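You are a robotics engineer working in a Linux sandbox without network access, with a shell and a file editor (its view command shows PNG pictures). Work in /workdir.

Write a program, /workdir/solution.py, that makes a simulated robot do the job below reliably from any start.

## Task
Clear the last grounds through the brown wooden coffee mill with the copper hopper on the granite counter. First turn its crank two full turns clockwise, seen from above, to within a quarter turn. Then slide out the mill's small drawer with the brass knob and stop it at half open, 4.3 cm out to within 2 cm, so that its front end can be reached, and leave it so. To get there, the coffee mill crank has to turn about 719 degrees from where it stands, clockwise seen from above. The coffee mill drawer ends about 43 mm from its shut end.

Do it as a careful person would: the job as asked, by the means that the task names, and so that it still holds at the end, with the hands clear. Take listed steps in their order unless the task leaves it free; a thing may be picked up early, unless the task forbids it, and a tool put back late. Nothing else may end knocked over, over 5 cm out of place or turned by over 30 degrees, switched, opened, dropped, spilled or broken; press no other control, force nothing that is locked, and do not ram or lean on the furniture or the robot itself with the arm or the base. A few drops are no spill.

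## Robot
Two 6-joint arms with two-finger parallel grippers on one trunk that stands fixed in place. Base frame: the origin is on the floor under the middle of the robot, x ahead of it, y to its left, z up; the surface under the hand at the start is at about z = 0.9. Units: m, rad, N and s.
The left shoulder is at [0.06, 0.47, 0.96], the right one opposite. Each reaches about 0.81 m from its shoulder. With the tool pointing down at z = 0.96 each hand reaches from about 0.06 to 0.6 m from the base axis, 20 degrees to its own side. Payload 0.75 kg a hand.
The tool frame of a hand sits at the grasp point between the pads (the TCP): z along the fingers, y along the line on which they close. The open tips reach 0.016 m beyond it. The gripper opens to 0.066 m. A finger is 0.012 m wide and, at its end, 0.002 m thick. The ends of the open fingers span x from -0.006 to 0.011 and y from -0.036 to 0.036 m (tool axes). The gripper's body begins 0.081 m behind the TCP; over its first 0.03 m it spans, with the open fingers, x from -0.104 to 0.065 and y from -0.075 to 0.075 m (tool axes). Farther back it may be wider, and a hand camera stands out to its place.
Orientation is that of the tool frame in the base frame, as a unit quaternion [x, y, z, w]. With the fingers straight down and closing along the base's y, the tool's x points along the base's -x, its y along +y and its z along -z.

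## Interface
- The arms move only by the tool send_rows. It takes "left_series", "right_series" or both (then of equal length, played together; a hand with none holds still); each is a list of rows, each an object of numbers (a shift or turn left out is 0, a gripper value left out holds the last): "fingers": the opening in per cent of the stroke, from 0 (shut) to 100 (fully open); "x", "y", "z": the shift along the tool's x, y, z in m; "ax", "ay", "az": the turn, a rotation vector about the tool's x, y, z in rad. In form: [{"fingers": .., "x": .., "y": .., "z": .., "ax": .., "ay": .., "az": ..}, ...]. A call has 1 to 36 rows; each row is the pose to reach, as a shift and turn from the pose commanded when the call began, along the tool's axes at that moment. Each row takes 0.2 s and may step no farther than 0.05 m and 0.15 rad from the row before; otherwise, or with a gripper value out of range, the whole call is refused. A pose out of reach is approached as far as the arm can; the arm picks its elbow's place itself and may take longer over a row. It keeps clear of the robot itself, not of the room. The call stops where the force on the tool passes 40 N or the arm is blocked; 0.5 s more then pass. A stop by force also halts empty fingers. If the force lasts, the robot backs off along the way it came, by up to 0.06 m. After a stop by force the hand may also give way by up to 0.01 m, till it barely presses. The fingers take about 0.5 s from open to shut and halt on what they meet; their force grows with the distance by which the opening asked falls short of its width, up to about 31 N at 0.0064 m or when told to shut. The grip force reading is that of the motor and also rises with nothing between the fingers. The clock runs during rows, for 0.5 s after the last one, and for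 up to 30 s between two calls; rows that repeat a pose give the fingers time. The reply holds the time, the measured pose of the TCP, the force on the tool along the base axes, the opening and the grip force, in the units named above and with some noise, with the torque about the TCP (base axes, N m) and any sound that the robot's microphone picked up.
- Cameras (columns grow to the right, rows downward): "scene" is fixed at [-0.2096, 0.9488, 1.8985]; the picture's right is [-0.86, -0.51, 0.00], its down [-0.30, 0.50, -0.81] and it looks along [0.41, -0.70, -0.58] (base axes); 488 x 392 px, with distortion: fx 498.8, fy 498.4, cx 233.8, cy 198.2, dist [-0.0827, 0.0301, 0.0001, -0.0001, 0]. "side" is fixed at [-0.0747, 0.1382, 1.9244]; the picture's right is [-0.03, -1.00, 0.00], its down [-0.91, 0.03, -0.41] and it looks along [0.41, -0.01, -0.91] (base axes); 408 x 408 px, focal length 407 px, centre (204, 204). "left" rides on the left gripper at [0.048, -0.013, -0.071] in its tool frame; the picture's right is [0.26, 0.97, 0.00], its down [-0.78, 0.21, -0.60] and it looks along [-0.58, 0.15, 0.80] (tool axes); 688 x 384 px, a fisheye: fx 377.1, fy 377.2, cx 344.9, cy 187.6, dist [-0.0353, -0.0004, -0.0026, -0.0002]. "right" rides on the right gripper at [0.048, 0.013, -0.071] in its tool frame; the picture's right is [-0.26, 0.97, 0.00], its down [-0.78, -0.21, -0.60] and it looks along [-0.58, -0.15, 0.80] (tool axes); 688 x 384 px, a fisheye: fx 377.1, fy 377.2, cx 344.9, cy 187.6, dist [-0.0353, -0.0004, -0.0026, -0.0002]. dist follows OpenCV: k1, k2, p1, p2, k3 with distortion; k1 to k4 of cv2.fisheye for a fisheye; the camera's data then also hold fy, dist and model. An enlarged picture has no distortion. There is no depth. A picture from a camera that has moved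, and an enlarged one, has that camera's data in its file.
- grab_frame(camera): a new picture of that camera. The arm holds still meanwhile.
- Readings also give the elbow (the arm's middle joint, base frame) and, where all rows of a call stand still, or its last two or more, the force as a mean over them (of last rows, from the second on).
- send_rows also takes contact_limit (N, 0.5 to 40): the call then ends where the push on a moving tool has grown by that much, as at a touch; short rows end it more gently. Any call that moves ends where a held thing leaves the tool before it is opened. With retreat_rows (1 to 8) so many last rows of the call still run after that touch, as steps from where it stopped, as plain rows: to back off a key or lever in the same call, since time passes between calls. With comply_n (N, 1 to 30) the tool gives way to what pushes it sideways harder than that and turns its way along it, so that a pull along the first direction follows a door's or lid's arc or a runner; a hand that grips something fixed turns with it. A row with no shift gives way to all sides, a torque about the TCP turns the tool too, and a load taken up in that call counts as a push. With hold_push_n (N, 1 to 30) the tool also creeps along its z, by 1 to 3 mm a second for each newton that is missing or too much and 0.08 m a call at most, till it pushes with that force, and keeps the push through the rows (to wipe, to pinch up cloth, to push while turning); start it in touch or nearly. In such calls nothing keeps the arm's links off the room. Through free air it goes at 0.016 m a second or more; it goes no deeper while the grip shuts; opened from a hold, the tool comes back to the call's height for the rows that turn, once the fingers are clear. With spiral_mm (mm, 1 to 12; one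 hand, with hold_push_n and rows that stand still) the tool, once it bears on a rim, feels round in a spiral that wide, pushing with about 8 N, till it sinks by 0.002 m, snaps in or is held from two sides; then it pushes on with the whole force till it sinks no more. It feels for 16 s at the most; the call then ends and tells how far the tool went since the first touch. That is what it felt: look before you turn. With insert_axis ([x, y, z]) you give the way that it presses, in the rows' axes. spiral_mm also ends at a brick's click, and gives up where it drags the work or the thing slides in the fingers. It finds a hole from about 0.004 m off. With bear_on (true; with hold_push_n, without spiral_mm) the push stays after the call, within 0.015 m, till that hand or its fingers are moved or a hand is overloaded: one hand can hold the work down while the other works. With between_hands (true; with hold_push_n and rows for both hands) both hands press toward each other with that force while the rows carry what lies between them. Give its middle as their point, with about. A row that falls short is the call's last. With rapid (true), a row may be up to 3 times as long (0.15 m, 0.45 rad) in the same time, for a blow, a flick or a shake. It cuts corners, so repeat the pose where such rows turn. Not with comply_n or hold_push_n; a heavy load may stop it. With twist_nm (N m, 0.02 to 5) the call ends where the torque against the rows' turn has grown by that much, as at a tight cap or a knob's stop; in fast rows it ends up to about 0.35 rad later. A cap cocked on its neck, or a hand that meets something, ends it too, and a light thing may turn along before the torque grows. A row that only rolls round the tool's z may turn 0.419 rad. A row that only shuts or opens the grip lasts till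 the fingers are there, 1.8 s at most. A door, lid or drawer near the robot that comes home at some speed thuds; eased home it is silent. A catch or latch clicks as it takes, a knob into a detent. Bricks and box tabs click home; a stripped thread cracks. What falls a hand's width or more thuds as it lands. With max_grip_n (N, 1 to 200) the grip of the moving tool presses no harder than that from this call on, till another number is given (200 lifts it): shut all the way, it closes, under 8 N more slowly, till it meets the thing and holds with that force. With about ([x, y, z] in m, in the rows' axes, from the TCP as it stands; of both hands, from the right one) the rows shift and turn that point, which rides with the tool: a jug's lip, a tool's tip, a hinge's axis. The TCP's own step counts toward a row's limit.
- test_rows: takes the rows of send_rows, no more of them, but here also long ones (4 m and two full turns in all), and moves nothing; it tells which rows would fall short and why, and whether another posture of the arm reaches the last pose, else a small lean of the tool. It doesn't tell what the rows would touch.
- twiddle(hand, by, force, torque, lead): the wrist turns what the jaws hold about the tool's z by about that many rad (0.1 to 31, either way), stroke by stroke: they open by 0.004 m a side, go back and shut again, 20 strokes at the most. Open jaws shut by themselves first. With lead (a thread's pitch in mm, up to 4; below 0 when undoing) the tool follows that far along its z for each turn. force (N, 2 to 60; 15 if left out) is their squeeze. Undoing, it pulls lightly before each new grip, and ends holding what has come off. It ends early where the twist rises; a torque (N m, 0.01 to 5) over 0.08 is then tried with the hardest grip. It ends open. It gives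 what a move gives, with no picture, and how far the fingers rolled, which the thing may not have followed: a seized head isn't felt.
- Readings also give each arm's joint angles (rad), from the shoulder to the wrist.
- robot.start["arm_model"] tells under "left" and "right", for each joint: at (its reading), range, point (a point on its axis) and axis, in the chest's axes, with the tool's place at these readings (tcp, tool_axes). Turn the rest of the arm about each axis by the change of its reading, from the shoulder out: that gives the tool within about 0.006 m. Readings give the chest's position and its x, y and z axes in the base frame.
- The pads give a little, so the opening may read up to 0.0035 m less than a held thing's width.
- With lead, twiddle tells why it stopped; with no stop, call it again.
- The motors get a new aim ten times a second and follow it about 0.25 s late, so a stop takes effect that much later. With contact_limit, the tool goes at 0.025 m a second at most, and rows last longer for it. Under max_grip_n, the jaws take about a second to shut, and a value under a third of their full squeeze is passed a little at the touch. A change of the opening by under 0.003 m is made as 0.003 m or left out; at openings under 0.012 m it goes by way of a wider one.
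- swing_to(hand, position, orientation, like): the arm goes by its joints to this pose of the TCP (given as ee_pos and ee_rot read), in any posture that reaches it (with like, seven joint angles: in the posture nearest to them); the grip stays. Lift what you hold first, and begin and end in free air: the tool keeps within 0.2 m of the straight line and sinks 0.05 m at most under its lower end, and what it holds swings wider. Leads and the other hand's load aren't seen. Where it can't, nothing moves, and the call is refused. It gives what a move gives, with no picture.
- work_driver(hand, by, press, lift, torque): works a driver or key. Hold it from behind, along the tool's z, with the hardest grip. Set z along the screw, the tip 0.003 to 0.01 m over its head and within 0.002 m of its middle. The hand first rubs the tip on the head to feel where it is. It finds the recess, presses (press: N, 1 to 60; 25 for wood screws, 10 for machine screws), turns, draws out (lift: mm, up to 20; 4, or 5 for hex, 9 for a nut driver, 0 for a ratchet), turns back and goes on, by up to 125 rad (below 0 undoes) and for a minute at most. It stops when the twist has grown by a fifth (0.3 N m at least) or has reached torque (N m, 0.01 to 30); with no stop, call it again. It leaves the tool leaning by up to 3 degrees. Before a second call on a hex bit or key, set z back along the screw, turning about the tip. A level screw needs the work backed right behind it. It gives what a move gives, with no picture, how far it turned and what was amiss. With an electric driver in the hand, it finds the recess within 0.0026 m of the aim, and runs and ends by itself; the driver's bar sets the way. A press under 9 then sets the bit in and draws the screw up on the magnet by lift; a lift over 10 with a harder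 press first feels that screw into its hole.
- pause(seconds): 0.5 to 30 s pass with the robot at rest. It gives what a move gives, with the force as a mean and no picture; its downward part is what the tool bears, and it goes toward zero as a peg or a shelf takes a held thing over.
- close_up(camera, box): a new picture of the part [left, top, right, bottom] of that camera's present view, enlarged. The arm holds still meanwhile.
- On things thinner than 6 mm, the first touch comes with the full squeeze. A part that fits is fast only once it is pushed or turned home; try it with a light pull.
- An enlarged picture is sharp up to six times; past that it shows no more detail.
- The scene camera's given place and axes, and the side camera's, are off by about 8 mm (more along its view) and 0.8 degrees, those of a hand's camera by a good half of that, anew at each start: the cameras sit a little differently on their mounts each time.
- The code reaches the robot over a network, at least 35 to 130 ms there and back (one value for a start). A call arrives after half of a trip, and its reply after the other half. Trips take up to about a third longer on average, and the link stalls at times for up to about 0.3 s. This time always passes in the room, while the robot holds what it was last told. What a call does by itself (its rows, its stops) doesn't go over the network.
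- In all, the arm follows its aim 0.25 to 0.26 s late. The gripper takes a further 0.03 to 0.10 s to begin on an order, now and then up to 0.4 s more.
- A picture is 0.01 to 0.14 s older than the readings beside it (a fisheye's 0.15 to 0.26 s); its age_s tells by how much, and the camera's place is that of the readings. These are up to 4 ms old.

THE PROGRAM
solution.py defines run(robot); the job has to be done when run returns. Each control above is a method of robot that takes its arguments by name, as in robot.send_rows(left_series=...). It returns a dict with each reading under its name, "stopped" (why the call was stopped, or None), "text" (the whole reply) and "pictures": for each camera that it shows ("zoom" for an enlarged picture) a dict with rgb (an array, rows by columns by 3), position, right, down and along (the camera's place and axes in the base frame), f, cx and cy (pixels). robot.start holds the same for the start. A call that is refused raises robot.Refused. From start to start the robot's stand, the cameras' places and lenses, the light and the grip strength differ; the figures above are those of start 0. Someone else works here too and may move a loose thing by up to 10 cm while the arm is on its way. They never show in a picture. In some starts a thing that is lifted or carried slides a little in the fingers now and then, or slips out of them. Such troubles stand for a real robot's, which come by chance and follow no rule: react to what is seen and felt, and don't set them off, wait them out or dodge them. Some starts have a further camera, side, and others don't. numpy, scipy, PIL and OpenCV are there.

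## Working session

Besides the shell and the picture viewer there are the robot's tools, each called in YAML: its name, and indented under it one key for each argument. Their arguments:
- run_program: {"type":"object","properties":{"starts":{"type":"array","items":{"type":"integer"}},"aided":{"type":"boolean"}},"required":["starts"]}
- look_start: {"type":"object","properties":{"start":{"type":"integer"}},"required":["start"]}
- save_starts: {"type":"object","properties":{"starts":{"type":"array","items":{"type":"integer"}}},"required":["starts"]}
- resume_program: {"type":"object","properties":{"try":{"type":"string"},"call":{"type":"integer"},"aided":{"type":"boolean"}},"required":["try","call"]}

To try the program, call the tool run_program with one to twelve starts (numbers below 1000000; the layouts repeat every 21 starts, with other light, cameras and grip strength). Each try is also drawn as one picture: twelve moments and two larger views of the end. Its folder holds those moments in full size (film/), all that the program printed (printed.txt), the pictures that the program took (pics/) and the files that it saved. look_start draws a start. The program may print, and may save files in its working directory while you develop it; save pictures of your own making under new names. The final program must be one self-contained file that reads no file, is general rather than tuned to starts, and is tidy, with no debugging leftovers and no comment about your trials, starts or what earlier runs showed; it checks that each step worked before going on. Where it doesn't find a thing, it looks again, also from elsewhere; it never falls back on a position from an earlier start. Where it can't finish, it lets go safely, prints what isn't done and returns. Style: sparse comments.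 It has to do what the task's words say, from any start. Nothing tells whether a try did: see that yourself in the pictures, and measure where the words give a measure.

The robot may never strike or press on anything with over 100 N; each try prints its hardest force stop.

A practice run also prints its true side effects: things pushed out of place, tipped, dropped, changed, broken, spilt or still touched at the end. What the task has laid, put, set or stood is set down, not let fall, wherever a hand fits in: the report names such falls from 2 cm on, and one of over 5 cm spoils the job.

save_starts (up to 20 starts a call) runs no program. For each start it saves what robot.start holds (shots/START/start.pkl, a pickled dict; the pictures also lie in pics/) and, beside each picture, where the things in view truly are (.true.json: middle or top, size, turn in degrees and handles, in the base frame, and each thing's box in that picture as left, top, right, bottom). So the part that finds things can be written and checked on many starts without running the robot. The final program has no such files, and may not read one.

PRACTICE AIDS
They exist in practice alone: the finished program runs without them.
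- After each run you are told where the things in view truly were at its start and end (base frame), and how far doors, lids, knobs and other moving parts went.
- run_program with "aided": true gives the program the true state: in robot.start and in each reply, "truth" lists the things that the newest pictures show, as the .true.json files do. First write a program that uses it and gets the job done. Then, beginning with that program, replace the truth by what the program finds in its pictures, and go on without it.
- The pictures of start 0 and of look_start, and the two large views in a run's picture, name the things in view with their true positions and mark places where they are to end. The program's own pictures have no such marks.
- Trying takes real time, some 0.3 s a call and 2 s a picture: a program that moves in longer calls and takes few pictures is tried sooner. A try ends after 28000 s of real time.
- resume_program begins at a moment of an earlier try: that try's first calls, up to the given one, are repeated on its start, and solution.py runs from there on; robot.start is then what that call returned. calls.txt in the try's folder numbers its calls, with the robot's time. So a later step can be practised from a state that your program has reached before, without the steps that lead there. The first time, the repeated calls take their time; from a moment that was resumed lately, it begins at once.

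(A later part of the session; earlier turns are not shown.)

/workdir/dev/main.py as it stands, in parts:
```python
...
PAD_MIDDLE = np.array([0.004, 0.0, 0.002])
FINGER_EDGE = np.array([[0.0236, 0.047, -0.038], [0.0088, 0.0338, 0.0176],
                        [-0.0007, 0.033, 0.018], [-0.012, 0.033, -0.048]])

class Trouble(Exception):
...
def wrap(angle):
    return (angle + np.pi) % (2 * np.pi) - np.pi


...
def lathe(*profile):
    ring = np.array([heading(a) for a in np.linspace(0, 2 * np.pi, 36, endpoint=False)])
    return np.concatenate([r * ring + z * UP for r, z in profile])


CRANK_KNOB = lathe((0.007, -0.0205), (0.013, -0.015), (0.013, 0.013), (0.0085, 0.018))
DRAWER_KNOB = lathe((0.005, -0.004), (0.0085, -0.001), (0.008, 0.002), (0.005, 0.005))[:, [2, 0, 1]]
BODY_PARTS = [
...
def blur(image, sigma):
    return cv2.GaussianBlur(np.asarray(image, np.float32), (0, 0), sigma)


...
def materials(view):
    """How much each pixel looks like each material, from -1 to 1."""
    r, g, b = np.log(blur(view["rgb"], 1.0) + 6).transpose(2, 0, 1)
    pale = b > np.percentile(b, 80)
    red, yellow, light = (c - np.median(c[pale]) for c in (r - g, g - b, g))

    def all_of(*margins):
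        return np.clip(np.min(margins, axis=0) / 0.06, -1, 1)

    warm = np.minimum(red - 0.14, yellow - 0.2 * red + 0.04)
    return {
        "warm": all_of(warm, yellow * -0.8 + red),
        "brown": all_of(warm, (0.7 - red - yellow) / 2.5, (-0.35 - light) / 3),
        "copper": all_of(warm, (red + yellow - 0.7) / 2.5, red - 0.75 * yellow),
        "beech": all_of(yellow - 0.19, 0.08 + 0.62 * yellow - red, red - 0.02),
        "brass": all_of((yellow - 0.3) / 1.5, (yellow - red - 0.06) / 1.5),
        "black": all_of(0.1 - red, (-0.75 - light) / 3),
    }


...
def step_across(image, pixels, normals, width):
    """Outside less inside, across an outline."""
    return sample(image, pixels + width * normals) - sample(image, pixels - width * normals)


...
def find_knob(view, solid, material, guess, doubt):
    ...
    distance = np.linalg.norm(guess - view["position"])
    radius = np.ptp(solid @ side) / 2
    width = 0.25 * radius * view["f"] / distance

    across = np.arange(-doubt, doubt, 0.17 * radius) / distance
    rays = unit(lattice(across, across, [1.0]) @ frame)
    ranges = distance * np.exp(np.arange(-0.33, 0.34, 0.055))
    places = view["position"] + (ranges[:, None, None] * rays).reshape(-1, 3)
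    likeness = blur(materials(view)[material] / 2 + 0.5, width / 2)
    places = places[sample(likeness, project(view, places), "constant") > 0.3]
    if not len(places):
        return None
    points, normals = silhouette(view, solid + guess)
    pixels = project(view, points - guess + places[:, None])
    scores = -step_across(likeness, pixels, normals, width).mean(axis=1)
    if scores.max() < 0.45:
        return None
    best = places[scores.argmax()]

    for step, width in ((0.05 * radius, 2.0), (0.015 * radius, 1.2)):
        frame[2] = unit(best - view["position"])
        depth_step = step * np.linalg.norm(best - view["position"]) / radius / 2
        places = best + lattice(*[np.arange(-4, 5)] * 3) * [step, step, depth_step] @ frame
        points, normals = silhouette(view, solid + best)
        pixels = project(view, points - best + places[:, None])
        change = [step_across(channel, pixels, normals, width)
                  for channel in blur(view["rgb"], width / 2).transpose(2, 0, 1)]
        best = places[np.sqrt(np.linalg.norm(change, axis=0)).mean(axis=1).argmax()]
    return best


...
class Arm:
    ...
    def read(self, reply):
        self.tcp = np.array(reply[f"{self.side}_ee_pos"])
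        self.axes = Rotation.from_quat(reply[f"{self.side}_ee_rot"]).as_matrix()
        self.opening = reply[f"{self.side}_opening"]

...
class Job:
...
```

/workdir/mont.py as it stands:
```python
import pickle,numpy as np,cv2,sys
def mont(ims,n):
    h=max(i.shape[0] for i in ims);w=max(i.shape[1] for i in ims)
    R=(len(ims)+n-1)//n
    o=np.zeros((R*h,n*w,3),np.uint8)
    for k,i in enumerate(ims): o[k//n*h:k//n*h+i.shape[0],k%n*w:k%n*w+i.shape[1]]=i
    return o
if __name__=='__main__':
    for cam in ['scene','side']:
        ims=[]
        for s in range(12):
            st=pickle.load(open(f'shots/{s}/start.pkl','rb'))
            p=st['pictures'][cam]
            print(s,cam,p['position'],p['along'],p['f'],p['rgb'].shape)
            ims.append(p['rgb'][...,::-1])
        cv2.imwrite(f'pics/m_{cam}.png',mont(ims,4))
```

```bash
cd /workdir && python3 - <<'E'
s=open('dev/main.py').read()
s=s.replace("""FINGER_EDGE = np.array([[0.0236, 0.047, -0.038], [0.0088, 0.0338, 0.0176],
                        [-0.0007, 0.033, 0.018], [-0.012, 0.033, -0.048]])""","""FINGER_EDGE = np.array([[0.02, 0.0575, -0.0365], [0.0096, 0.0328, 0.0173],
                        [-0.0002, 0.0324, 0.0162], [-0.0215, 0.0382, -0.044]])""")
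s=s.replace("lathe((0.005, -0.004), (0.0085, -0.001), (0.008, 0.002), (0.005, 0.005))","lathe((0.005, -0.004), (0.009, -0.001), (0.0085, 0.002), (0.005, 0.005))")
s=s.replace("""    likeness = blur(materials(view)[material] / 2 + 0.5, width / 2)
""","""    colour = materials(view)[material] / 2 + 0.5
    likeness = blur(colour, width / 2)
""")
s=s.replace("""    for step, width in ((0.05 * radius, 2.0), (0.015 * radius, 1.2)):
""","""    # Brass mirrors the room, so only its hue marks its rim.
    channels = [colour] if material == "brass" else view["rgb"].transpose(2, 0, 1)
    for step, width in ((0.05 * radius, 2.0), (0.015 * radius, 1.2)):
""")
s=s.replace("""        change = [step_across(channel, pixels, normals, width)
                  for channel in blur(view["rgb"], width / 2).transpose(2, 0, 1)]
""","""        change = [step_across(blur(channel, width / 2), pixels, normals, width) for channel in channels]
""")
s=s.replace('''"brass": all_of((yellow - 0.3) / 1.5, (yellow - red - 0.06) / 1.5),''','''"brass": all_of((yellow - 0.25) / 1.5, (yellow - red - 0.04) / 2),''')
open('dev/main.py','w').write(s)
E
python3 dev/t_knob.py | grep -E "off| d"
cat > dev/dbg.py <<'E'


np.set_printoptions(precision=1,suppress=True,linewidth=200)
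import pickle as _pk
_S={'truth':{},'log':[]}
_read=Arm.read
def _r(self,reply):
    _read(self,reply)
    for t in reply.get('truth',[]):_S['truth'][t['name']]=t
    _S['rep']=reply
    if reply['stopped'] or 'out of reach' in reply['text']:print('!!',self.side,[l for l in reply['text'].split('\n') if 'stop' in l or 'reach' in l])
    if 'sound' in reply['text'] or 'hear' in reply['text']:print('SOUND',[l for l in reply['text'].split('\n') if 'sound' in l or 'hear' in l])
Arm.read=_r
_play=Arm.play
def _p(self,poses,fingers=None):
    ok=_play(self,poses,fingers);r=_S['rep'];T=_S['truth']
    print('  play',self.side[0],r['time_s'],len(poses),fingers,'tcp',self.tcp*1000,'err',(self.tcp-self.aim)*1000,'F',r[self.side+'_wrist_force'],'op',self.opening,'q',r[self.side+'_joint angles'],T.get('coffee mill crank',{}).get('now'),T.get('coffee mill drawer',{}).get('now'))
    return ok
Arm.play=_p
_fk=find_knob
def find_knob(view,solid,material,guess,doubt):
    k=_fk(view,solid,material,guess,doubt);t=_S['truth'].get('coffee mill crank' if material=='beech' else 'coffee mill drawer')
    _S['log'].append((view,solid,material,guess,doubt,k,t))
    print('see',material,doubt,None if k is None else (k-guess)*1000,'vs true',None if k is None or t is None else (k-t['handles'][0])*1000)
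    return k
_fm=fit_mill
def fit_mill(view,spot):
    f=_fm(view,spot);print('fit',f.foot*1000,'%.1f %.1f %.2f %.2f'%(np.degrees(f.yaw),np.degrees(wrap(f.crank)),f.body_seen,f.crank_seen));return f
_co=camera_offset
def camera_offset(*a):
    o=_co(*a);print('cam',o[0]*1000,o[1]);return o
_nc=Job.note_crank
def _n(self,k):
    _nc(self,k);print('turned %.1f'%np.degrees(self.turned),_S['truth'].get('coffee mill crank',{}).get('now'),'foot',self.mill.foot*1000)
Job.note_crank=_n
_run=run
def run(robot):
    import io,contextlib
    b=io.StringIO()
    try:
        with contextlib.redirect_stdout(b):_run(robot)
    finally:
        open('dbg.txt','w').write(b.getvalue());_pk.dump(_S['log'],open('knobs.pkl','wb'))
        print('\n'.join(l for l in b.getvalue().split('\n') if l.startswith(('!!','Not','Crank','SOUND')) or ('see' in l and 'None vs' in l)))
E
cat dev/main.py dev/dbg.py > solution.py
```

```text
off [-2.5  0.  -1.1] 0.6512691
004_start5 a seen-true [ 4.1 -4.   3. ] dist 0.241 0.0s
004_start5 b seen-true [ 4.6  0.8 -2.5] dist 0.193 0.0s
004_start5 c seen-true [0.9 2.4 0. ] dist 0.140 0.0s
004_start5 d seen-true [1.  3.8 0. ] dist 0.087 0.0s
off [ 2.9  3.8 -6.8] 0.7375544
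005_start2 look seen-true [ 3.1 -9.5  0.8] dist 0.379 0.0s
005_start2 a seen-true [ 2.4 -1.7 -0.6] dist 0.196 0.0s
005_start2 b seen-true [-0.1 -0.7 -3. ] dist 0.143 0.0s
005_start2 k0 seen-true [ 0.7  0.8 -1.1] dist 0.095 0.0s
005_start2 k1 seen-true [-0.1 -0.  -1.7] dist 0.083 0.0s
005_start2 k2 seen-true [-0.  -0.7 -0.9] dist 0.094 0.0s
005_start2 k3 seen-true [-0.4 -0.1 -1.7] dist 0.109 0.0s
005_start2 k4 seen-true [ 0.   0.1 -1.7] dist 0.101 0.0s
005_start2 k5 seen-true [ 0.6  0.5 -1.5] dist 0.096 0.0s
005_start2 k6 seen-true [ 0.2 -1.1 -2.1] dist 0.095 0.0s
005_start2 k7 seen-true [ 0.3 -0.2 -1.8] dist 0.085 0.0s
005_start2 k8 seen-true [ 0.1 -1.9 -1.8] dist 0.095 0.0s
005_start2 k9 seen-true [-0.5 -0.6 -1.6] dist 0.114 0.0s
005_start2 d1 seen-true [-15.9  -0.1  -2.2] dist 0.174 0.0s
005_start2 d2 seen-true [-8.2  0.4 -3. ] dist 0.126 0.0s
005_start2 d3 seen-true [-4.   1.7 -3. ] dist 0.093 0.0s
005_start2 d6 seen-true [-9.7 -0.2 -2.1] dist 0.131 0.0s
```

run_program:
  starts: [11,10]
  aided: true

```text
start 11: the program ran to its end; ended at 236 s after 197 calls; force stops 0; side effects: none; picture: runs/007_start11/film.png
truly, at the start (base frame, m): coffee mill crank middle [0.484, -0.022, 1.089], turned to 1.0 degrees (shut 0.0, open 360.0); coffee mill drawer middle [0.466, 0.055, 0.938], slid to 0.0 (shut 0.0, open 0.085); pomegranate press lever middle [0.49, -0.33, 1.25], turned to -0.0 degrees (shut 0.0, open 65.0); herb spinner crank middle [0.582, 0.444, 1.053], turned to -0.0 degrees (shut 0.0, open 360.0); green sponge middle [0.301, -0.65, 0.915]; herb spinner lid middle [0.59, 0.444, 1.039], turned to -0.0 degrees (shut 0.0, open 100.0); scrubbing brush middle [0.511, 0.627, 0.942], turned -97.0 degrees; herb spinner basket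 middle [0.59, 0.443, 0.955], turned to -0.0 degrees (shut 0.0, open 360.0); herb spinner middle [0.59, 0.443, 0.965], turned 173.0 degrees; herb qutab middle [0.491, -0.669, 0.911]; qutab plate middle [0.487, -0.702, 0.909], turned 173.0 degrees; tumble dryer program dial middle [0.301, -0.354, 0.776], turned to -0.0 degrees (shut 0.0, open 315.0); herb qutab middle [0.482, -0.736, 0.911]; juice glass middle [0.422, -0.131, 0.943], turned 173.0 degrees
truly, at the end (base frame, m): coffee mill crank middle [0.491, -0.022, 1.089], turned to 715.8 degrees (shut 0.0, open 360.0); coffee mill drawer middle [0.423, 0.06, 0.938], slid to 0.0433 (shut 0.0, open 0.085); pomegranate press lever middle [0.49, -0.33, 1.25], turned to -0.0 degrees (shut 0.0, open 65.0); green sponge middle [0.301, -0.65, 0.915]; juice glass middle [0.422, -0.131, 0.943], turned 173.0 degrees; herb qutab middle [0.491, -0.669, 0.911]; qutab plate middle [0.487, -0.702, 0.909], turned 173.0 degrees; tumble dryer program dial middle [0.301, -0.354, 0.776], turned to -0.0 degrees (shut 0.0, open 315.0); herb qutab middle [0.482, -0.736, 0.911]
truly, parts that move: coffee mill crank turns from 0 (shut) to 360 (open) degrees: 1 at the start, 1 to 715.8 on the way, 715.8 at the end; coffee mill drawer slides from 0 (shut) to 85 (open) mm: 0 at the start, 0 to 43.3 on the way, 43.3 at the end; pomegranate press lever turns from 0 (shut) to 65 (open) degrees: -0 at the start, -0 to -0 on the way, -0 at the end; herb spinner crank turns from 0 (shut) to 360 (open) degrees: -0 at the start, -0 to -0 on the way, -0 at the end; herb spinner lid turns from 0 (shut) to 100 (open) degrees: -0 at the start, -0 to -0 on the way, -0 at the end; herb spinner basket turns from 0 (shut) to 360 (open) degrees: -0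 at the start, -0 to -0 on the way, -0 at the end; tumble dryer program dial turns from 0 (shut) to 315 (open) degrees: -0 at the start, -0 to -0 on the way, -0 at the end; tumble dryer water tank slides from 0 (shut) to 200 (open) mm: 0 at the start, 0 to 0 on the way, 0 at the end
!! left ['left hand out of reach, approached as far as the arm can: row 24 (row 24: the arm is stretched; short by 0.009 m and 0.017 rad)']
Crank turned 715 degrees, drawer out 44 mm.

start 10: the program ran to its end; ended at 257 s after 233 calls; force stops 0; side effects: none; picture: runs/007_start10/film.png
truly, at the start (base frame, m): coffee mill crank middle [0.429, -0.021, 1.089], turned to 1.0 degrees (shut 0.0, open 360.0); coffee mill drawer middle [0.399, 0.052, 0.938], slid to 0.0 (shut 0.0, open 0.085); herb spinner crank middle [0.454, 0.455, 1.053], turned to -0.0 degrees (shut 0.0, open 360.0); herb spinner lid middle [0.462, 0.456, 1.039], turned to -0.0 degrees (shut 0.0, open 100.0); herb spinner basket middle [0.462, 0.455, 0.955], turned to -0.0 degrees (shut 0.0, open 360.0); herb spinner middle [0.462, 0.455, 0.965], turned -178.0 degrees; scrubbing brush middle [0.356, 0.625, 0.942], turned -88.0 degrees; juice glass middle [0.385, -0.138, 0.943], turned -178.0 degrees; pomegranate press lever middle [0.483, -0.325, 1.25], turned to -0.0 degrees (shut 0.0, open 65.0)
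truly, at the end (base frame, m): coffee mill crank middle [0.422, -0.021, 1.089], turned to 726.5 degrees (shut 0.0, open 360.0); coffee mill drawer middle [0.356, 0.051, 0.938], slid to 0.0429 (shut 0.0, open 0.085); pomegranate press lever middle [0.483, -0.325, 1.25], turned to -0.0 degrees (shut 0.0, open 65.0); juice glass middle [0.385, -0.138, 0.943], turned -178.0 degrees
truly, parts that move: coffee mill crank turns from 0 (shut) to 360 (open) degrees: 1 at the start, 1 to 727.1 on the way, 726.5 at the end; coffee mill drawer slides from 0 (shut) to 85 (open) mm: 0 at the start, 0 to 43.8 on the way, 42.9 at the end; herb spinner crank turns from 0 (shut) to 360 (open) degrees: -0 at the start, -0 to -0 on the way, -0 at the end; herb spinner lid turns from 0 (shut) to 100 (open) degrees: -0 at the start, -0 to -0 on the way, -0 at the end; herb spinner basket turns from 0 (shut) to 360 (open) degrees: -0 at the start, -0 to -0 on the way, -0 at the end; pomegranate press lever turns from 0 (shut) to 65 (open) degrees: -0 at the start, -0 to -0 on the way, -0 at the end; tumble dryer water tank slides from 0 (shut) to 200 (open) mm: 0 at the start, 0 to 0 on the way, 0 at the end
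Crank turned 722 degrees, drawer out 43 mm.
```

```bash
cd /workdir && ls && ls runs && wc -l dev/main.py dev/dbg.py && cat dev/main.py
```

```text
dev
mont.py
pics
runs
shots
showlog.py
solution.py
start0
summ.py
003_start2
003_start3
003_start5
004_start5
005_start11
005_start2
006_start2
007_start10
007_start11
  651 dev/main.py
   44 dev/dbg.py
  695 total
"""Turn the coffee mill's crank twice clockwise, then slide its drawer half open."""

from dataclasses import dataclass

import cv2
import numpy as np
from scipy.ndimage import map_coordinates
from scipy.optimize import least_squares
from scipy.spatial.transform import Rotation

CRANK_GOAL = np.radians(719)
DRAWER_GOAL = 0.043
COUNTER_Z = 0.9
UP = np.array([0.0, 0.0, 1.0])

# The mill's own frame: origin under the spindle, x out along the drawer, z up.
CRANK_RADIUS = 0.088
CRANK_KNOB_Z = 0.197
DRAWER_KNOB_AT = np.array([0.085, 0.0, 0.045])

STROKE = np.radians(60)
DRAWER_PITCH = np.radians(35)
PAD_MIDDLE = np.array([0.004, 0.0, 0.002])
FINGER_EDGE = np.array([[0.02, 0.0575, -0.0365], [0.0096, 0.0328, 0.0173],
                        [-0.0002, 0.0324, 0.0162], [-0.0215, 0.0382, -0.044]])


class Trouble(Exception):
    """A step could not be done."""


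# Geometry

def unit(v):
    return v / np.linalg.norm(v, axis=-1, keepdims=True)


def wrap(angle):
    return (angle + np.pi) % (2 * np.pi) - np.pi


def heading(angle):
    return np.array([np.cos(angle), np.sin(angle), 0.0])


def bearing(v):
    return np.arctan2(v[1], v[0])


def spin(points, angle):
    c, s = np.cos(angle), np.sin(angle)
    return points @ np.array([[c, s, 0], [-s, c, 0], [0, 0, 1]])


def tool_axes(yaw, pitch):
    """Fingers pointing along yaw, pitch below level, and closing level."""
    z = np.cos(pitch) * heading(yaw) - np.sin(pitch) * UP
    y = heading(yaw + np.pi / 2)
    return np.column_stack([np.cross(y, z), y, z])


def lattice(*axes):
    return np.stack(np.meshgrid(*axes, indexing="ij"), -1).reshape(-1, len(axes))


def block(x0, x1, half_y, z0, z1):
    return lattice([x0, x1], [-half_y, half_y], [z0, z1])


def lathe(*profile):
    ring = np.array([heading(a) for a in np.linspace(0, 2 * np.pi, 36, endpoint=False)])
    return np.concatenate([r * ring + z * UP for r, z in profile])


CRANK_KNOB = lathe((0.007, -0.0205), (0.013, -0.015), (0.013, 0.013), (0.0085, 0.018))
DRAWER_KNOB = lathe((0.005, -0.004), (0.009, -0.001), (0.0085, 0.002), (0.005, 0.005))[:, [2, 0, 1]]
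BODY_PARTS = [
    ("brown", block(-0.069, 0.069, 0.0735, 0.0, 0.009)),
    ("brown", block(-0.055, 0.055, 0.055, 0.009, 0.08)),
    ("brown", block(0.056, 0.064, 0.05, 0.012, 0.073)),
    ("brass", DRAWER_KNOB + DRAWER_KNOB_AT),
    ("brown", block(-0.057, 0.057, 0.057, 0.08, 0.092)),
    ("copper", lathe((0.024, 0.092), (0.045, 0.116), (0.058, 0.148))),
]
CRANK_PARTS = [
    ("black", block(-0.008, 0.094, 0.0075, 0.171, 0.176)),
    ("beech", CRANK_KNOB + [CRANK_RADIUS, 0.0, CRANK_KNOB_Z]),
]
MATERIALS = ["brown", "brass", "copper", "black", "beech"]


# Pictures

def project(view, points):
    d = points - view["position"]
    x, y, z = d @ view["right"], d @ view["down"], d @ view["along"]
    k = view.get("dist")
    if view.get("model") == "fisheye":
        r = np.hypot(x, y) + 1e-12
        t = np.arctan2(r, z)
        scale = t / r * np.polyval([k[3], k[2], k[1], k[0], 1], t * t)
    else:
        scale = 1 / np.maximum(z, 0.01)
        if k is not None:
            r2 = np.minimum((x * x + y * y) * scale ** 2, 1)
            scale = scale * np.polyval([k[4], k[1], k[0], 1], r2)
    return np.stack([view["cx"] + view["f"] * x * scale,
                     view["cy"] + view.get("fy", view["f"]) * y * scale], -1)


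def blur(image, sigma):
    return cv2.GaussianBlur(np.asarray(image, np.float32), (0, 0), sigma)


def sample(image, pixels, mode="nearest"):
    return map_coordinates(image, [pixels[..., 1], pixels[..., 0]], order=1, mode=mode)


def materials(view):
    """How much each pixel looks like each material, from -1 to 1."""
    r, g, b = np.log(blur(view["rgb"], 1.0) + 6).transpose(2, 0, 1)
    pale = b > np.percentile(b, 80)
    red, yellow, light = (c - np.median(c[pale]) for c in (r - g, g - b, g))

    def all_of(*margins):
        return np.clip(np.min(margins, axis=0) / 0.06, -1, 1)

    warm = np.minimum(red - 0.14, yellow - 0.2 * red + 0.04)
    return {
        "warm": all_of(warm, yellow * -0.8 + red),
        "brown": all_of(warm, (0.7 - red - yellow) / 2.5, (-0.35 - light) / 3),
        "copper": all_of(warm, (red + yellow - 0.7) / 2.5, red - 0.75 * yellow),
        "beech": all_of(yellow - 0.19, 0.08 + 0.62 * yellow - red, red - 0.02),
        "brass": all_of((yellow - 0.25) / 1.5, (yellow - red - 0.04) / 2),
        "black": all_of(0.1 - red, (-0.75 - light) / 3),
    }


def trace(view, line, count):
    """Evenly spread points of a line in space, and its normals in the picture."""
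    length = np.r_[0, np.cumsum(np.linalg.norm(np.diff(project(view, line), axis=0), axis=1))]
    spots = (np.arange(count) + 0.5) / count * length[-1]
    before, points, after = (np.column_stack([np.interp(spots + d, length, c) for c in line.T])
                             for d in (-1, 0, 1))
    along = unit(project(view, after) - project(view, before))
    return points, np.column_stack([along[:, 1], -along[:, 0]])


def silhouette(view, solid):
    hull = cv2.convexHull(project(view, solid).astype(np.float32), returnPoints=False).ravel()
    return trace(view, solid[np.r_[hull, hull[0]]], 48)


def step_across(image, pixels, normals, width):
    """Outside less inside, across an outline."""
    return sample(image, pixels + width * normals) - sample(image, pixels - width * normals)


def camera_offset(view, tcp, axes):
    """Where the hand camera sits against its given place (tool axes), by the open fingers."""
    edges = [trace(view, tcp + line @ axes.T, 50)
             for line in (FINGER_EDGE * [1, -1, 1], FINGER_EDGE[::-1])]
    points, normals = (np.concatenate(part) for part in zip(*edges))
    light = np.log(view["rgb"].max(axis=2) + 10.0)
    best = np.zeros(3)
    for step, count, width in ((0.0012, 11, 4), (0.0004, 4, 2), (0.00015, 3, 1.5)):
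        offsets = best + step * lattice(*[np.arange(-count, count + 1)] * 3)
        pixels = project(view, points - (offsets @ axes.T)[:, None])
        contrast = step_across(blur(light, width / 2), pixels, normals, width)
        scores = np.clip(contrast, -0.3, 0.8).mean(axis=1)
        best = offsets[scores.argmax()]
    return best, scores.max()


def find_knob(view, solid, material, guess, doubt):
    """The middle of a knob near guess, from its outline's place and size, or None."""
    ray = unit(guess - view["position"])
    side = unit(np.cross(ray, UP))
    frame = np.array([side, np.cross(ray, side), ray])
    distance = np.linalg.norm(guess - view["position"])
    radius = np.ptp(solid @ side) / 2
    width = 0.25 * radius * view["f"] / distance

    across = np.arange(-doubt, doubt, 0.17 * radius) / distance
    rays = unit(lattice(across, across, [1.0]) @ frame)
    ranges = distance * np.exp(np.arange(-0.33, 0.34, 0.055))
    places = view["position"] + (ranges[:, None, None] * rays).reshape(-1, 3)
    colour = materials(view)[material] / 2 + 0.5
    likeness = blur(colour, width / 2)
    places = places[sample(likeness, project(view, places), "constant") > 0.3]
    if not len(places):
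        return None
    points, normals = silhouette(view, solid + guess)
    pixels = project(view, points - guess + places[:, None])
    scores = -step_across(likeness, pixels, normals, width).mean(axis=1)
    if scores.max() < 0.45:
        return None
    best = places[scores.argmax()]

    # Brass mirrors the room, so only its hue marks its rim.
    channels = [colour] if material == "brass" else view["rgb"].transpose(2, 0, 1)
    for step, width in ((0.05 * radius, 2.0), (0.015 * radius, 1.2)):
        frame[2] = unit(best - view["position"])
        depth_step = step * np.linalg.norm(best - view["position"]) / radius / 2
        places = best + lattice(*[np.arange(-4, 5)] * 3) * [step, step, depth_step] @ frame
        points, normals = silhouette(view, solid + best)
        pixels = project(view, points - best + places[:, None])
        change = [step_across(blur(channel, width / 2), pixels, normals, width) for channel in channels]
        best = places[np.sqrt(np.linalg.norm(change, axis=0)).mean(axis=1).argmax()]
    return best


@dataclass
class Mill:
    foot: np.ndarray
    yaw: float
    crank: float
    body_seen: float = 0.0
    crank_seen: float = 0.0

    def crank_knob(self):
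        return self.foot + CRANK_RADIUS * heading(self.crank) + CRANK_KNOB_Z * UP

    def drawer_knob(self):
        return self.foot + spin(DRAWER_KNOB_AT, self.yaw)


def likely_spots(view):
    """Places on the counter where something of the mill's size and colour stands."""
    spots = lattice(np.arange(0.2, 0.85, 0.01), np.arange(-0.7, 0.7, 0.01), [COUNTER_Z])
    inside = lattice([-0.04, 0, 0.04], [-0.04, 0, 0.04], [0.02, 0.06, 0.1, 0.14])
    warm = np.maximum(materials(view)["warm"], 0)
    scores = sample(blur(warm, 2), project(view, spots[:, None] + inside), "constant").mean(axis=1)
    for _ in range(3):
        if scores.max() < 0.3:
            return
        spot = spots[scores.argmax()]
        yield spot
        scores[np.linalg.norm(spots - spot, axis=1) < 0.15] = 0


def climb(score, start, steps, rounds):
    best, top = start, score(start)
    moves = np.concatenate([np.diag(steps), -np.diag(steps)])
    for _ in range(rounds):
        rising = True
        while rising:
            rising = False
            for move in moves[moves.any(axis=1)]:
                value = score(best + move)
                if value > top:
                    best, top, rising = best + move, value, True
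        moves = moves / 2
    return best


def fit_mill(view, spot):
    """Lay the mill's shape over the picture, beginning at spot with the drawer toward us."""
    look = materials(view)
    gain = dict(look, brass=2 * look["brass"], beech=2 * look["beech"], black=look["black"] / 2,
                brown=np.maximum(look["brown"], np.minimum(look["copper"], 0.3)),
                copper=np.maximum(look["copper"], np.minimum(look["brown"], 0.3)))
    for name in ("brown", "brass", "copper", "beech"):
        gain[name] = np.where(look["black"] > 0.5, -0.3, gain[name])  # may be hidden by an arm
    gains = np.stack([np.zeros_like(look["warm"])] + [gain[name] for name in MATERIALS])
    camera = np.array([view["right"], view["down"], unit(spot + 0.1 * UP - view["position"])])

    def draw(pose, with_crank=True):
        labels = np.zeros(gains.shape[1:], np.uint8)
        for parts, angle in ((BODY_PARTS, pose[3]), (CRANK_PARTS * with_crank, pose[4])):
            for name, solid in parts:
                pixels = project(view, spin(solid, angle) + spot + pose[:3] @ camera)
                hull = cv2.convexHull(np.round(pixels * 16).astype(np.int32))
                cv2.fillConvexPoly(labels, hull, MATERIALS.index(name) + 1, cv2.LINE_8, 4)
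        return labels

    def score(pose, with_crank=True):
        labels = draw(pose, with_crank)
        rows, columns = np.nonzero(labels)
        return gains[labels[rows, columns], rows, columns].sum()

    def body_score(pose):
        return score(pose, False)

    pose = max((climb(body_score, np.array([0, 0, 0, np.pi + turn, 0]), [0.01, 0.01, 0, 0.12, 0], 3)
                for turn in (-0.5, 0, 0.5)), key=body_score)
    pose[3] = np.pi + wrap(4 * pose[3]) / 4
    pose = max((np.r_[pose[:4], crank] for crank in np.arange(0, 2 * np.pi, 0.1)), key=score)
    pose = climb(score, pose, [0.003, 0.003, 0.02, 0.04, 0.05], 4)

    labels = draw(pose)

    def share(name, *likeness):
        part = labels == MATERIALS.index(name) + 1
        return (np.max([look[key][part] for key in likeness], axis=0) > 0).mean() if part.any() else 0.0

    foot = spot + pose[:3] @ camera
    foot += camera[2] * (COUNTER_Z - foot[2]) / camera[2, 2]
    return Mill(foot, pose[3], pose[4], min(share("brown", "brown"), share("copper", "copper")),
                share("beech", "beech"))


def enlarge(robot, camera, view, point):
    middle = project(view, point)
    half = 0.17 * view["f"] / np.linalg.norm(point - view["position"])
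    size = view["rgb"].shape[1::-1]
    box = np.r_[np.maximum(middle - half, 0), np.minimum(middle + half, size)]
    try:
        return robot.close_up(camera=camera, box=[int(v) for v in box])["pictures"]["zoom"]
    except robot.Refused:
        return view


def survey(robot):
    """The mill as the fixed cameras see it, or None."""
    fits, weights = [], []
    for camera in ("scene", "side"):
        if camera not in robot.start["pictures"]:
            continue
        view = robot.grab_frame(camera=camera)["pictures"][camera]
        for spot in likely_spots(view):
            fit = fit_mill(enlarge(robot, camera, view, spot + 0.11 * UP), spot)
            if fit.body_seen > 0.45:
                sight = fit.foot - view["position"]
                fits.append(fit)
                weights.append((fit.body_seen * sight[2] / (sight @ sight)) ** 2)
                break
    if not fits:
        return None
    best = max(fits, key=lambda fit: fit.body_seen + fit.crank_seen)
    agree = np.array([np.linalg.norm(fit.foot - best.foot) < 0.12 for fit in fits])
    cranks = [fit.crank_seen ** 4 * heading(fit.crank) for fit in fits]
    return Mill(np.average([fit.foot for fit in fits], 0, agree * weights),
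                np.average([fit.yaw for fit in fits], 0, agree * [fit.body_seen ** 4 for fit in fits]),
                bearing(agree @ np.array(cranks)), best.body_seen, best.crank_seen)


# The arm

class Arm:
    def __init__(self, robot, side):
        self.robot, self.side = robot, side
        model = robot.start["arm_model"][side]
        shoulder, elbow, wrist = np.array(model["point"])[[1, 3, 5]]
        self.shoulder = robot.start["chest position"] + shoulder @ robot.start["chest axes"]
        self.span = np.linalg.norm(elbow - shoulder) + np.linalg.norm(wrist - elbow)
        self.hand_length = np.linalg.norm(model["tcp"] - wrist)
        self.camera_offset, self.camera_score = np.zeros(3), 0.3
        self.read(robot.start)
        self.aim, self.aim_axes = self.tcp, self.axes

    def read(self, reply):
        self.tcp = np.array(reply[f"{self.side}_ee_pos"])
        self.axes = Rotation.from_quat(reply[f"{self.side}_ee_rot"]).as_matrix()
        self.opening = reply[f"{self.side}_opening"]

    def toward(self, point):
        return bearing(point - self.shoulder)

    def ahead(self):
        return unit(np.cross(self.aim_axes[:, 1], UP))

    def reach_left(self, tcp, axes):
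        return self.span - np.linalg.norm(tcp - self.hand_length * axes[:, 2] - self.shoulder)

    def play(self, poses, fingers=None):
        """Go through poses given in the base frame; False if the arm was stopped or fell short."""
        for first in range(0, len(poses), 36):
            rows = []
            for tcp, axes in poses[first:first + 36]:
                turn = Rotation.from_matrix(self.aim_axes.T @ axes).as_rotvec()
                values = np.r_[(tcp - self.aim) @ self.aim_axes, turn].tolist()
                rows.append(dict(zip(("x", "y", "z", "ax", "ay", "az"), values)))
                if fingers is not None:
                    rows[-1]["fingers"] = fingers
            reply = self.robot.send_rows(**{f"{self.side}_series": rows})
            self.read(reply)
            if reply["stopped"] or "out of reach" in reply["text"]:
                self.aim, self.aim_axes = self.tcp, self.axes
                return False
            self.aim, self.aim_axes = tcp, axes
        return True

    def move(self, tcp, axes=None, step=0.02):
        axes = self.aim_axes if axes is None else axes
        shift = tcp - self.aim
        turn = Rotation.from_matrix(self.aim_axes.T @ axes).as_rotvec()
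        count = int(max(np.linalg.norm(shift) / step, np.linalg.norm(turn) / 0.09)) + 1
        return self.play([(self.aim + t * shift, self.aim_axes @ Rotation.from_rotvec(t * turn).as_matrix())
                          for t in np.arange(1, count + 1) / count])

    def travel(self, tcp, axes):
        if not self.move(tcp, axes) and np.linalg.norm(self.tcp - tcp) > 0.03:
            raise Trouble("the arm was held up on its way")

    def settle(self, tcp, axes, within=0.0015):
        """Move there, then aim past it by as much as the soft joints leave the tool behind."""
        free = self.move(tcp, axes, step=0.01) if np.linalg.norm(tcp - self.tcp) > 0.012 else True
        for _ in range(4):
            miss = tcp - self.tcp
            if not free or np.linalg.norm(miss) < within or np.linalg.norm(self.aim + miss - tcp) > 0.02:
                break
            free = self.move(self.aim + miss, axes)

    def grip(self):
        self.play([(self.aim, self.aim_axes)] * 2, fingers=0)
        return self.opening

    def release(self):
        """Take the strain off, so that the hand doesn't spring away, and open."""
        if np.linalg.norm(self.aim - self.tcp) > 0.006:
            self.move(self.tcp, self.axes)
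        for _ in range(3):
            self.play([(self.aim, self.aim_axes)], fingers=100)
            if self.opening > 0.06:
                return
        raise Trouble("the fingers did not open")

    def back_off(self, back, up):
        self.move(self.tcp - back * self.ahead() + up * UP, step=0.012)

    def look(self):
        """A picture of the hand camera, its place corrected by where it sees the open fingers."""
        view = self.robot.grab_frame(camera=self.side)["pictures"][self.side]
        if self.camera_score < 0.7 and self.opening > 0.065:
            offset, score = camera_offset(view, self.tcp, self.axes)
            if score > self.camera_score:
                self.camera_offset, self.camera_score = offset, score
        return dict(view, position=view["position"] + self.axes @ self.camera_offset)

    def tuck(self):
        """Draw the hand in toward its own shoulder."""
        out = (self.tcp - self.shoulder) * [1, 1, 0]
        if np.linalg.norm(out) > 0.22:
            self.move(self.tcp - out + 0.2 * unit(out))

    def center_on(self, find, knob, offset, axes):
        """Bring the TCP to offset from a knob, looking anew after each move; None if that fails."""
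        for _ in range(4):
            self.settle(knob + offset, axes)
            knob = find(knob, 0.016)
            if knob is None:
                return None
            miss = np.linalg.norm(knob + offset - self.tcp)
            if miss < 0.003:
                break
        return knob if miss < 0.007 else None


# The job

class Job:
    def __init__(self, robot):
        self.robot = robot
        self.arms = [Arm(robot, "left"), Arm(robot, "right")]
        self.arm = self.mill = None
        self.turned = self.drawn = 0.0
        self.sightings = []

    def nearest_arm(self, point):
        return min(self.arms, key=lambda arm: np.linalg.norm(arm.shoulder - point))

    def survey_by_hand(self, arm, spot, swing=0.0):
        """The mill as a hand camera sees it from above and short of spot, or None."""
        yaw = arm.toward(spot) + swing
        arm.travel(spot - 0.22 * heading(yaw) + 0.29 * UP, tool_axes(yaw, np.radians(68)))
        view = arm.look()
        for place in likely_spots(view):
            fit = fit_mill(view, place)
            if min(fit.body_seen, fit.crank_seen) > 0.45:
                return fit
        return None

    def find_mill(self):
        mill = survey(self.robot)
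        if mill is None or mill.crank_seen < 0.5:
            for arm in self.arms:
                arm.tuck()
            mill = survey(self.robot) or mill
        if mill is None or mill.crank_seen < 0.5:
            if mill is None:
                tries = [(np.array([0.45, y, COUNTER_Z]), 0.0) for y in (0.05, 0.2, 0.35)]
            else:
                tries = [(mill.foot, swing) for swing in (0.0, 0.4, -0.3)]
            fits = (self.survey_by_hand(self.nearest_arm(spot), spot, swing) for spot, swing in tries)
            mill = next((fit for fit in fits if fit), None)
        if mill is None:
            raise Trouble("the coffee mill was not found")
        self.mill, self.arm = mill, self.nearest_arm(mill.foot)
        for arm in self.arms:
            if arm is not self.arm and np.linalg.norm((arm.tcp - mill.foot)[:2]) < 0.42:
                arm.tuck()

    def see_crank_knob(self, guess, doubt):
        return find_knob(self.arm.look(), CRANK_KNOB, "beech", guess, doubt)

    def see_drawer_knob(self, guess, doubt):
        return find_knob(self.arm.look(), spin(DRAWER_KNOB, self.mill.yaw), "brass", guess, doubt)

    def seek_crank_knob(self, guess):
        """Look for the crank's knob from a safe height, from several sides if need be."""
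        for swing in (0.3, -0.1, 0.6):
            yaw = self.arm.toward(guess) + swing
            self.arm.travel(guess - 0.1 * heading(yaw) + 0.085 * UP, tool_axes(yaw, np.radians(58)))
            knob = self.see_crank_knob(guess, 0.07)
            if knob is not None:
                return knob
        raise Trouble("the crank's knob was not found")

    def note_crank(self, knob):
        """Refit the spindle to all places where the knob was seen, and count the turn so far."""
        self.sightings.append(knob)
        seen = np.array(self.sightings)
        if len(seen) == 1:
            self.first_foot = knob - CRANK_RADIUS * heading(self.mill.crank)
        first = self.first_foot[:2]
        middle = least_squares(lambda c: np.r_[np.linalg.norm(seen[:, :2] - c, axis=1) - CRANK_RADIUS,
                                               0.6 * (c - first)], first, loss="soft_l1", f_scale=0.004).x
        angles = np.unwrap(bearing((seen[:, :2] - middle).T))
        self.mill.foot = np.r_[middle, np.median(seen[:, 2]) - CRANK_KNOB_Z]
        self.mill.crank = angles[-1]
        self.turned = angles[0] - angles[-1]

    def plan_stroke(self, knob, spindle, angle):
        """Poses that carry the knob clockwise by angle, as steep as the arm's reach allows.

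        The knob is fast on the crank and would roll out of the pads, so the hand turns along.
        """
        for pitch, swing in np.radians([(40, 25), (37, 25), (34, 25), (34, 18), (32, 18), (31, 10), (29, 0)]):
            poses = []
            for t in np.linspace(0, 1, int(abs(angle) / 0.1) + 2):
                place = spindle + spin(knob - spindle, -t * angle)
                yaw = self.arm.toward(place) + swing * (1 - 2 * t * angle / STROKE)
                poses.append((place + 0.002 * heading(yaw) + 0.009 * UP, tool_axes(yaw, pitch)))
            if min(self.arm.reach_left(*pose) for pose in poses) > 0.012:
                break
        return poses

    def turn_crank(self):
        arm = self.arm
        knob = self.seek_crank_knob(self.mill.crank_knob())
        self.mill.foot = self.mill.foot + knob - self.mill.crank_knob()
        idle = 0
        while idle < 5:
            idle += 1
            tcp, axes = self.plan_stroke(knob, self.mill.foot, STROKE)[0]
            offset = tcp - knob
            arm.travel(tcp - 0.045 * unit(axes[:, 2] * [1, 1, 0]) + 0.02 * UP, axes)
            seen = self.see_crank_knob(knob, 0.035)
            if seen is not None:
                knob = seen
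                seen = arm.center_on(self.see_crank_knob, knob, offset, axes)
            if seen is None:
                arm.back_off(0.03, 0.06)
                knob = self.seek_crank_knob(knob)
                continue

            knob, before = seen, self.turned
            self.note_crank(knob)
            left = CRANK_GOAL - self.turned
            if left < np.radians(10):
                arm.back_off(0.05, 0.06)
                return
            if self.turned > before + np.radians(10):
                idle = 0
            if 0.015 < arm.grip() < 0.032:
                poses = self.plan_stroke(knob, self.mill.foot, min(left + 0.03, 1.08 * STROKE))
                arm.play(poses[1:])
                self.mill.crank = bearing(arm.tcp - self.mill.foot)
                knob = self.mill.crank_knob()
            arm.release()
            arm.back_off(0.045, 0.025)
        raise Trouble("the crank did not follow")

    def seek_drawer_knob(self, guess, axes):
        out = heading(self.mill.yaw)
        for back, aside, up in ((0.08, 0, 0.025), (0.1, 0.03, 0.035), (0.06, -0.02, 0.015)):
            self.arm.travel(guess + back * out + aside * axes[:, 1] + up * UP, axes)
            knob = self.see_drawer_knob(guess, 0.04)
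            if knob is not None:
                return knob
        raise Trouble("the drawer's knob was not found")

    def slide(self, distance):
        """Move the held knob along the runner till the readings show that distance."""
        arm, out = self.arm, heading(self.mill.yaw)
        start = arm.tcp
        for _ in range(10):
            left = distance - (arm.tcp - start) @ out
            if abs(left) < 0.002 or abs((arm.aim - arm.tcp) @ out) > 0.06:
                return
            if not arm.move(arm.aim + np.clip(left, -0.02, 0.02) * out, step=0.005) or arm.opening < 0.004:
                return

    def open_drawer(self):
        arm, out = self.arm, heading(self.mill.yaw)
        axes = tool_axes(self.mill.yaw + np.pi, DRAWER_PITCH)
        offset = -axes @ PAD_MIDDLE
        knob, shut = self.mill.drawer_knob(), None
        arm.travel(knob + 0.08 * out + 0.23 * UP, axes)
        for _ in range(5):
            knob = self.seek_drawer_knob(knob, axes)
            arm.settle(knob + offset + 0.03 * out, axes, within=0.004)
            seen = self.see_drawer_knob(knob, 0.025)
            if seen is not None:
                seen = arm.center_on(self.see_drawer_knob, seen, offset, axes)
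            if seen is None:
                continue
            knob = seen
            shut = knob if shut is None else shut
            self.drawn = (knob - shut) @ out
            if abs(DRAWER_GOAL - self.drawn) > 0.007:
                if 0.005 < arm.grip() < 0.024:
                    start = arm.tcp
                    self.slide(DRAWER_GOAL - self.drawn)
                    knob = knob + (arm.tcp - start) @ out * out
                arm.release()
                seen = self.see_drawer_knob(knob, 0.02)
                if seen is not None:
                    knob = seen
                    self.drawn = (knob - shut) @ out
            arm.back_off(0.05, 0.012)
            if abs(DRAWER_GOAL - self.drawn) <= 0.007:
                return
        raise Trouble("the drawer did not come to half open")

    def clear_hand(self):
        arm = self.arm
        if arm is None:
            return
        if arm.opening < 0.06:
            arm.release()
            arm.back_off(0.045, 0.012)
        arm.back_off(0.01, max(COUNTER_Z + 0.28 - arm.tcp[2], 0.0))


def run(robot):
    job = Job(robot)
    steps = [("find the mill", job.find_mill), ("turn the crank", job.turn_crank),
             ("open the drawer", job.open_drawer)]
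    try:
        while steps:
            steps[0][1]()
            steps.pop(0)
    except (Trouble, robot.Refused) as trouble:
        print(f"Not done: {', '.join(name for name, _ in steps)} ({trouble}).")
    try:
        job.clear_hand()
    except (Trouble, robot.Refused) as trouble:
        print(f"Not done: clear the hand ({trouble}).")
    print(f"Crank turned {np.degrees(job.turned):.0f} degrees, drawer out {1000 * job.drawn:.0f} mm.")
```

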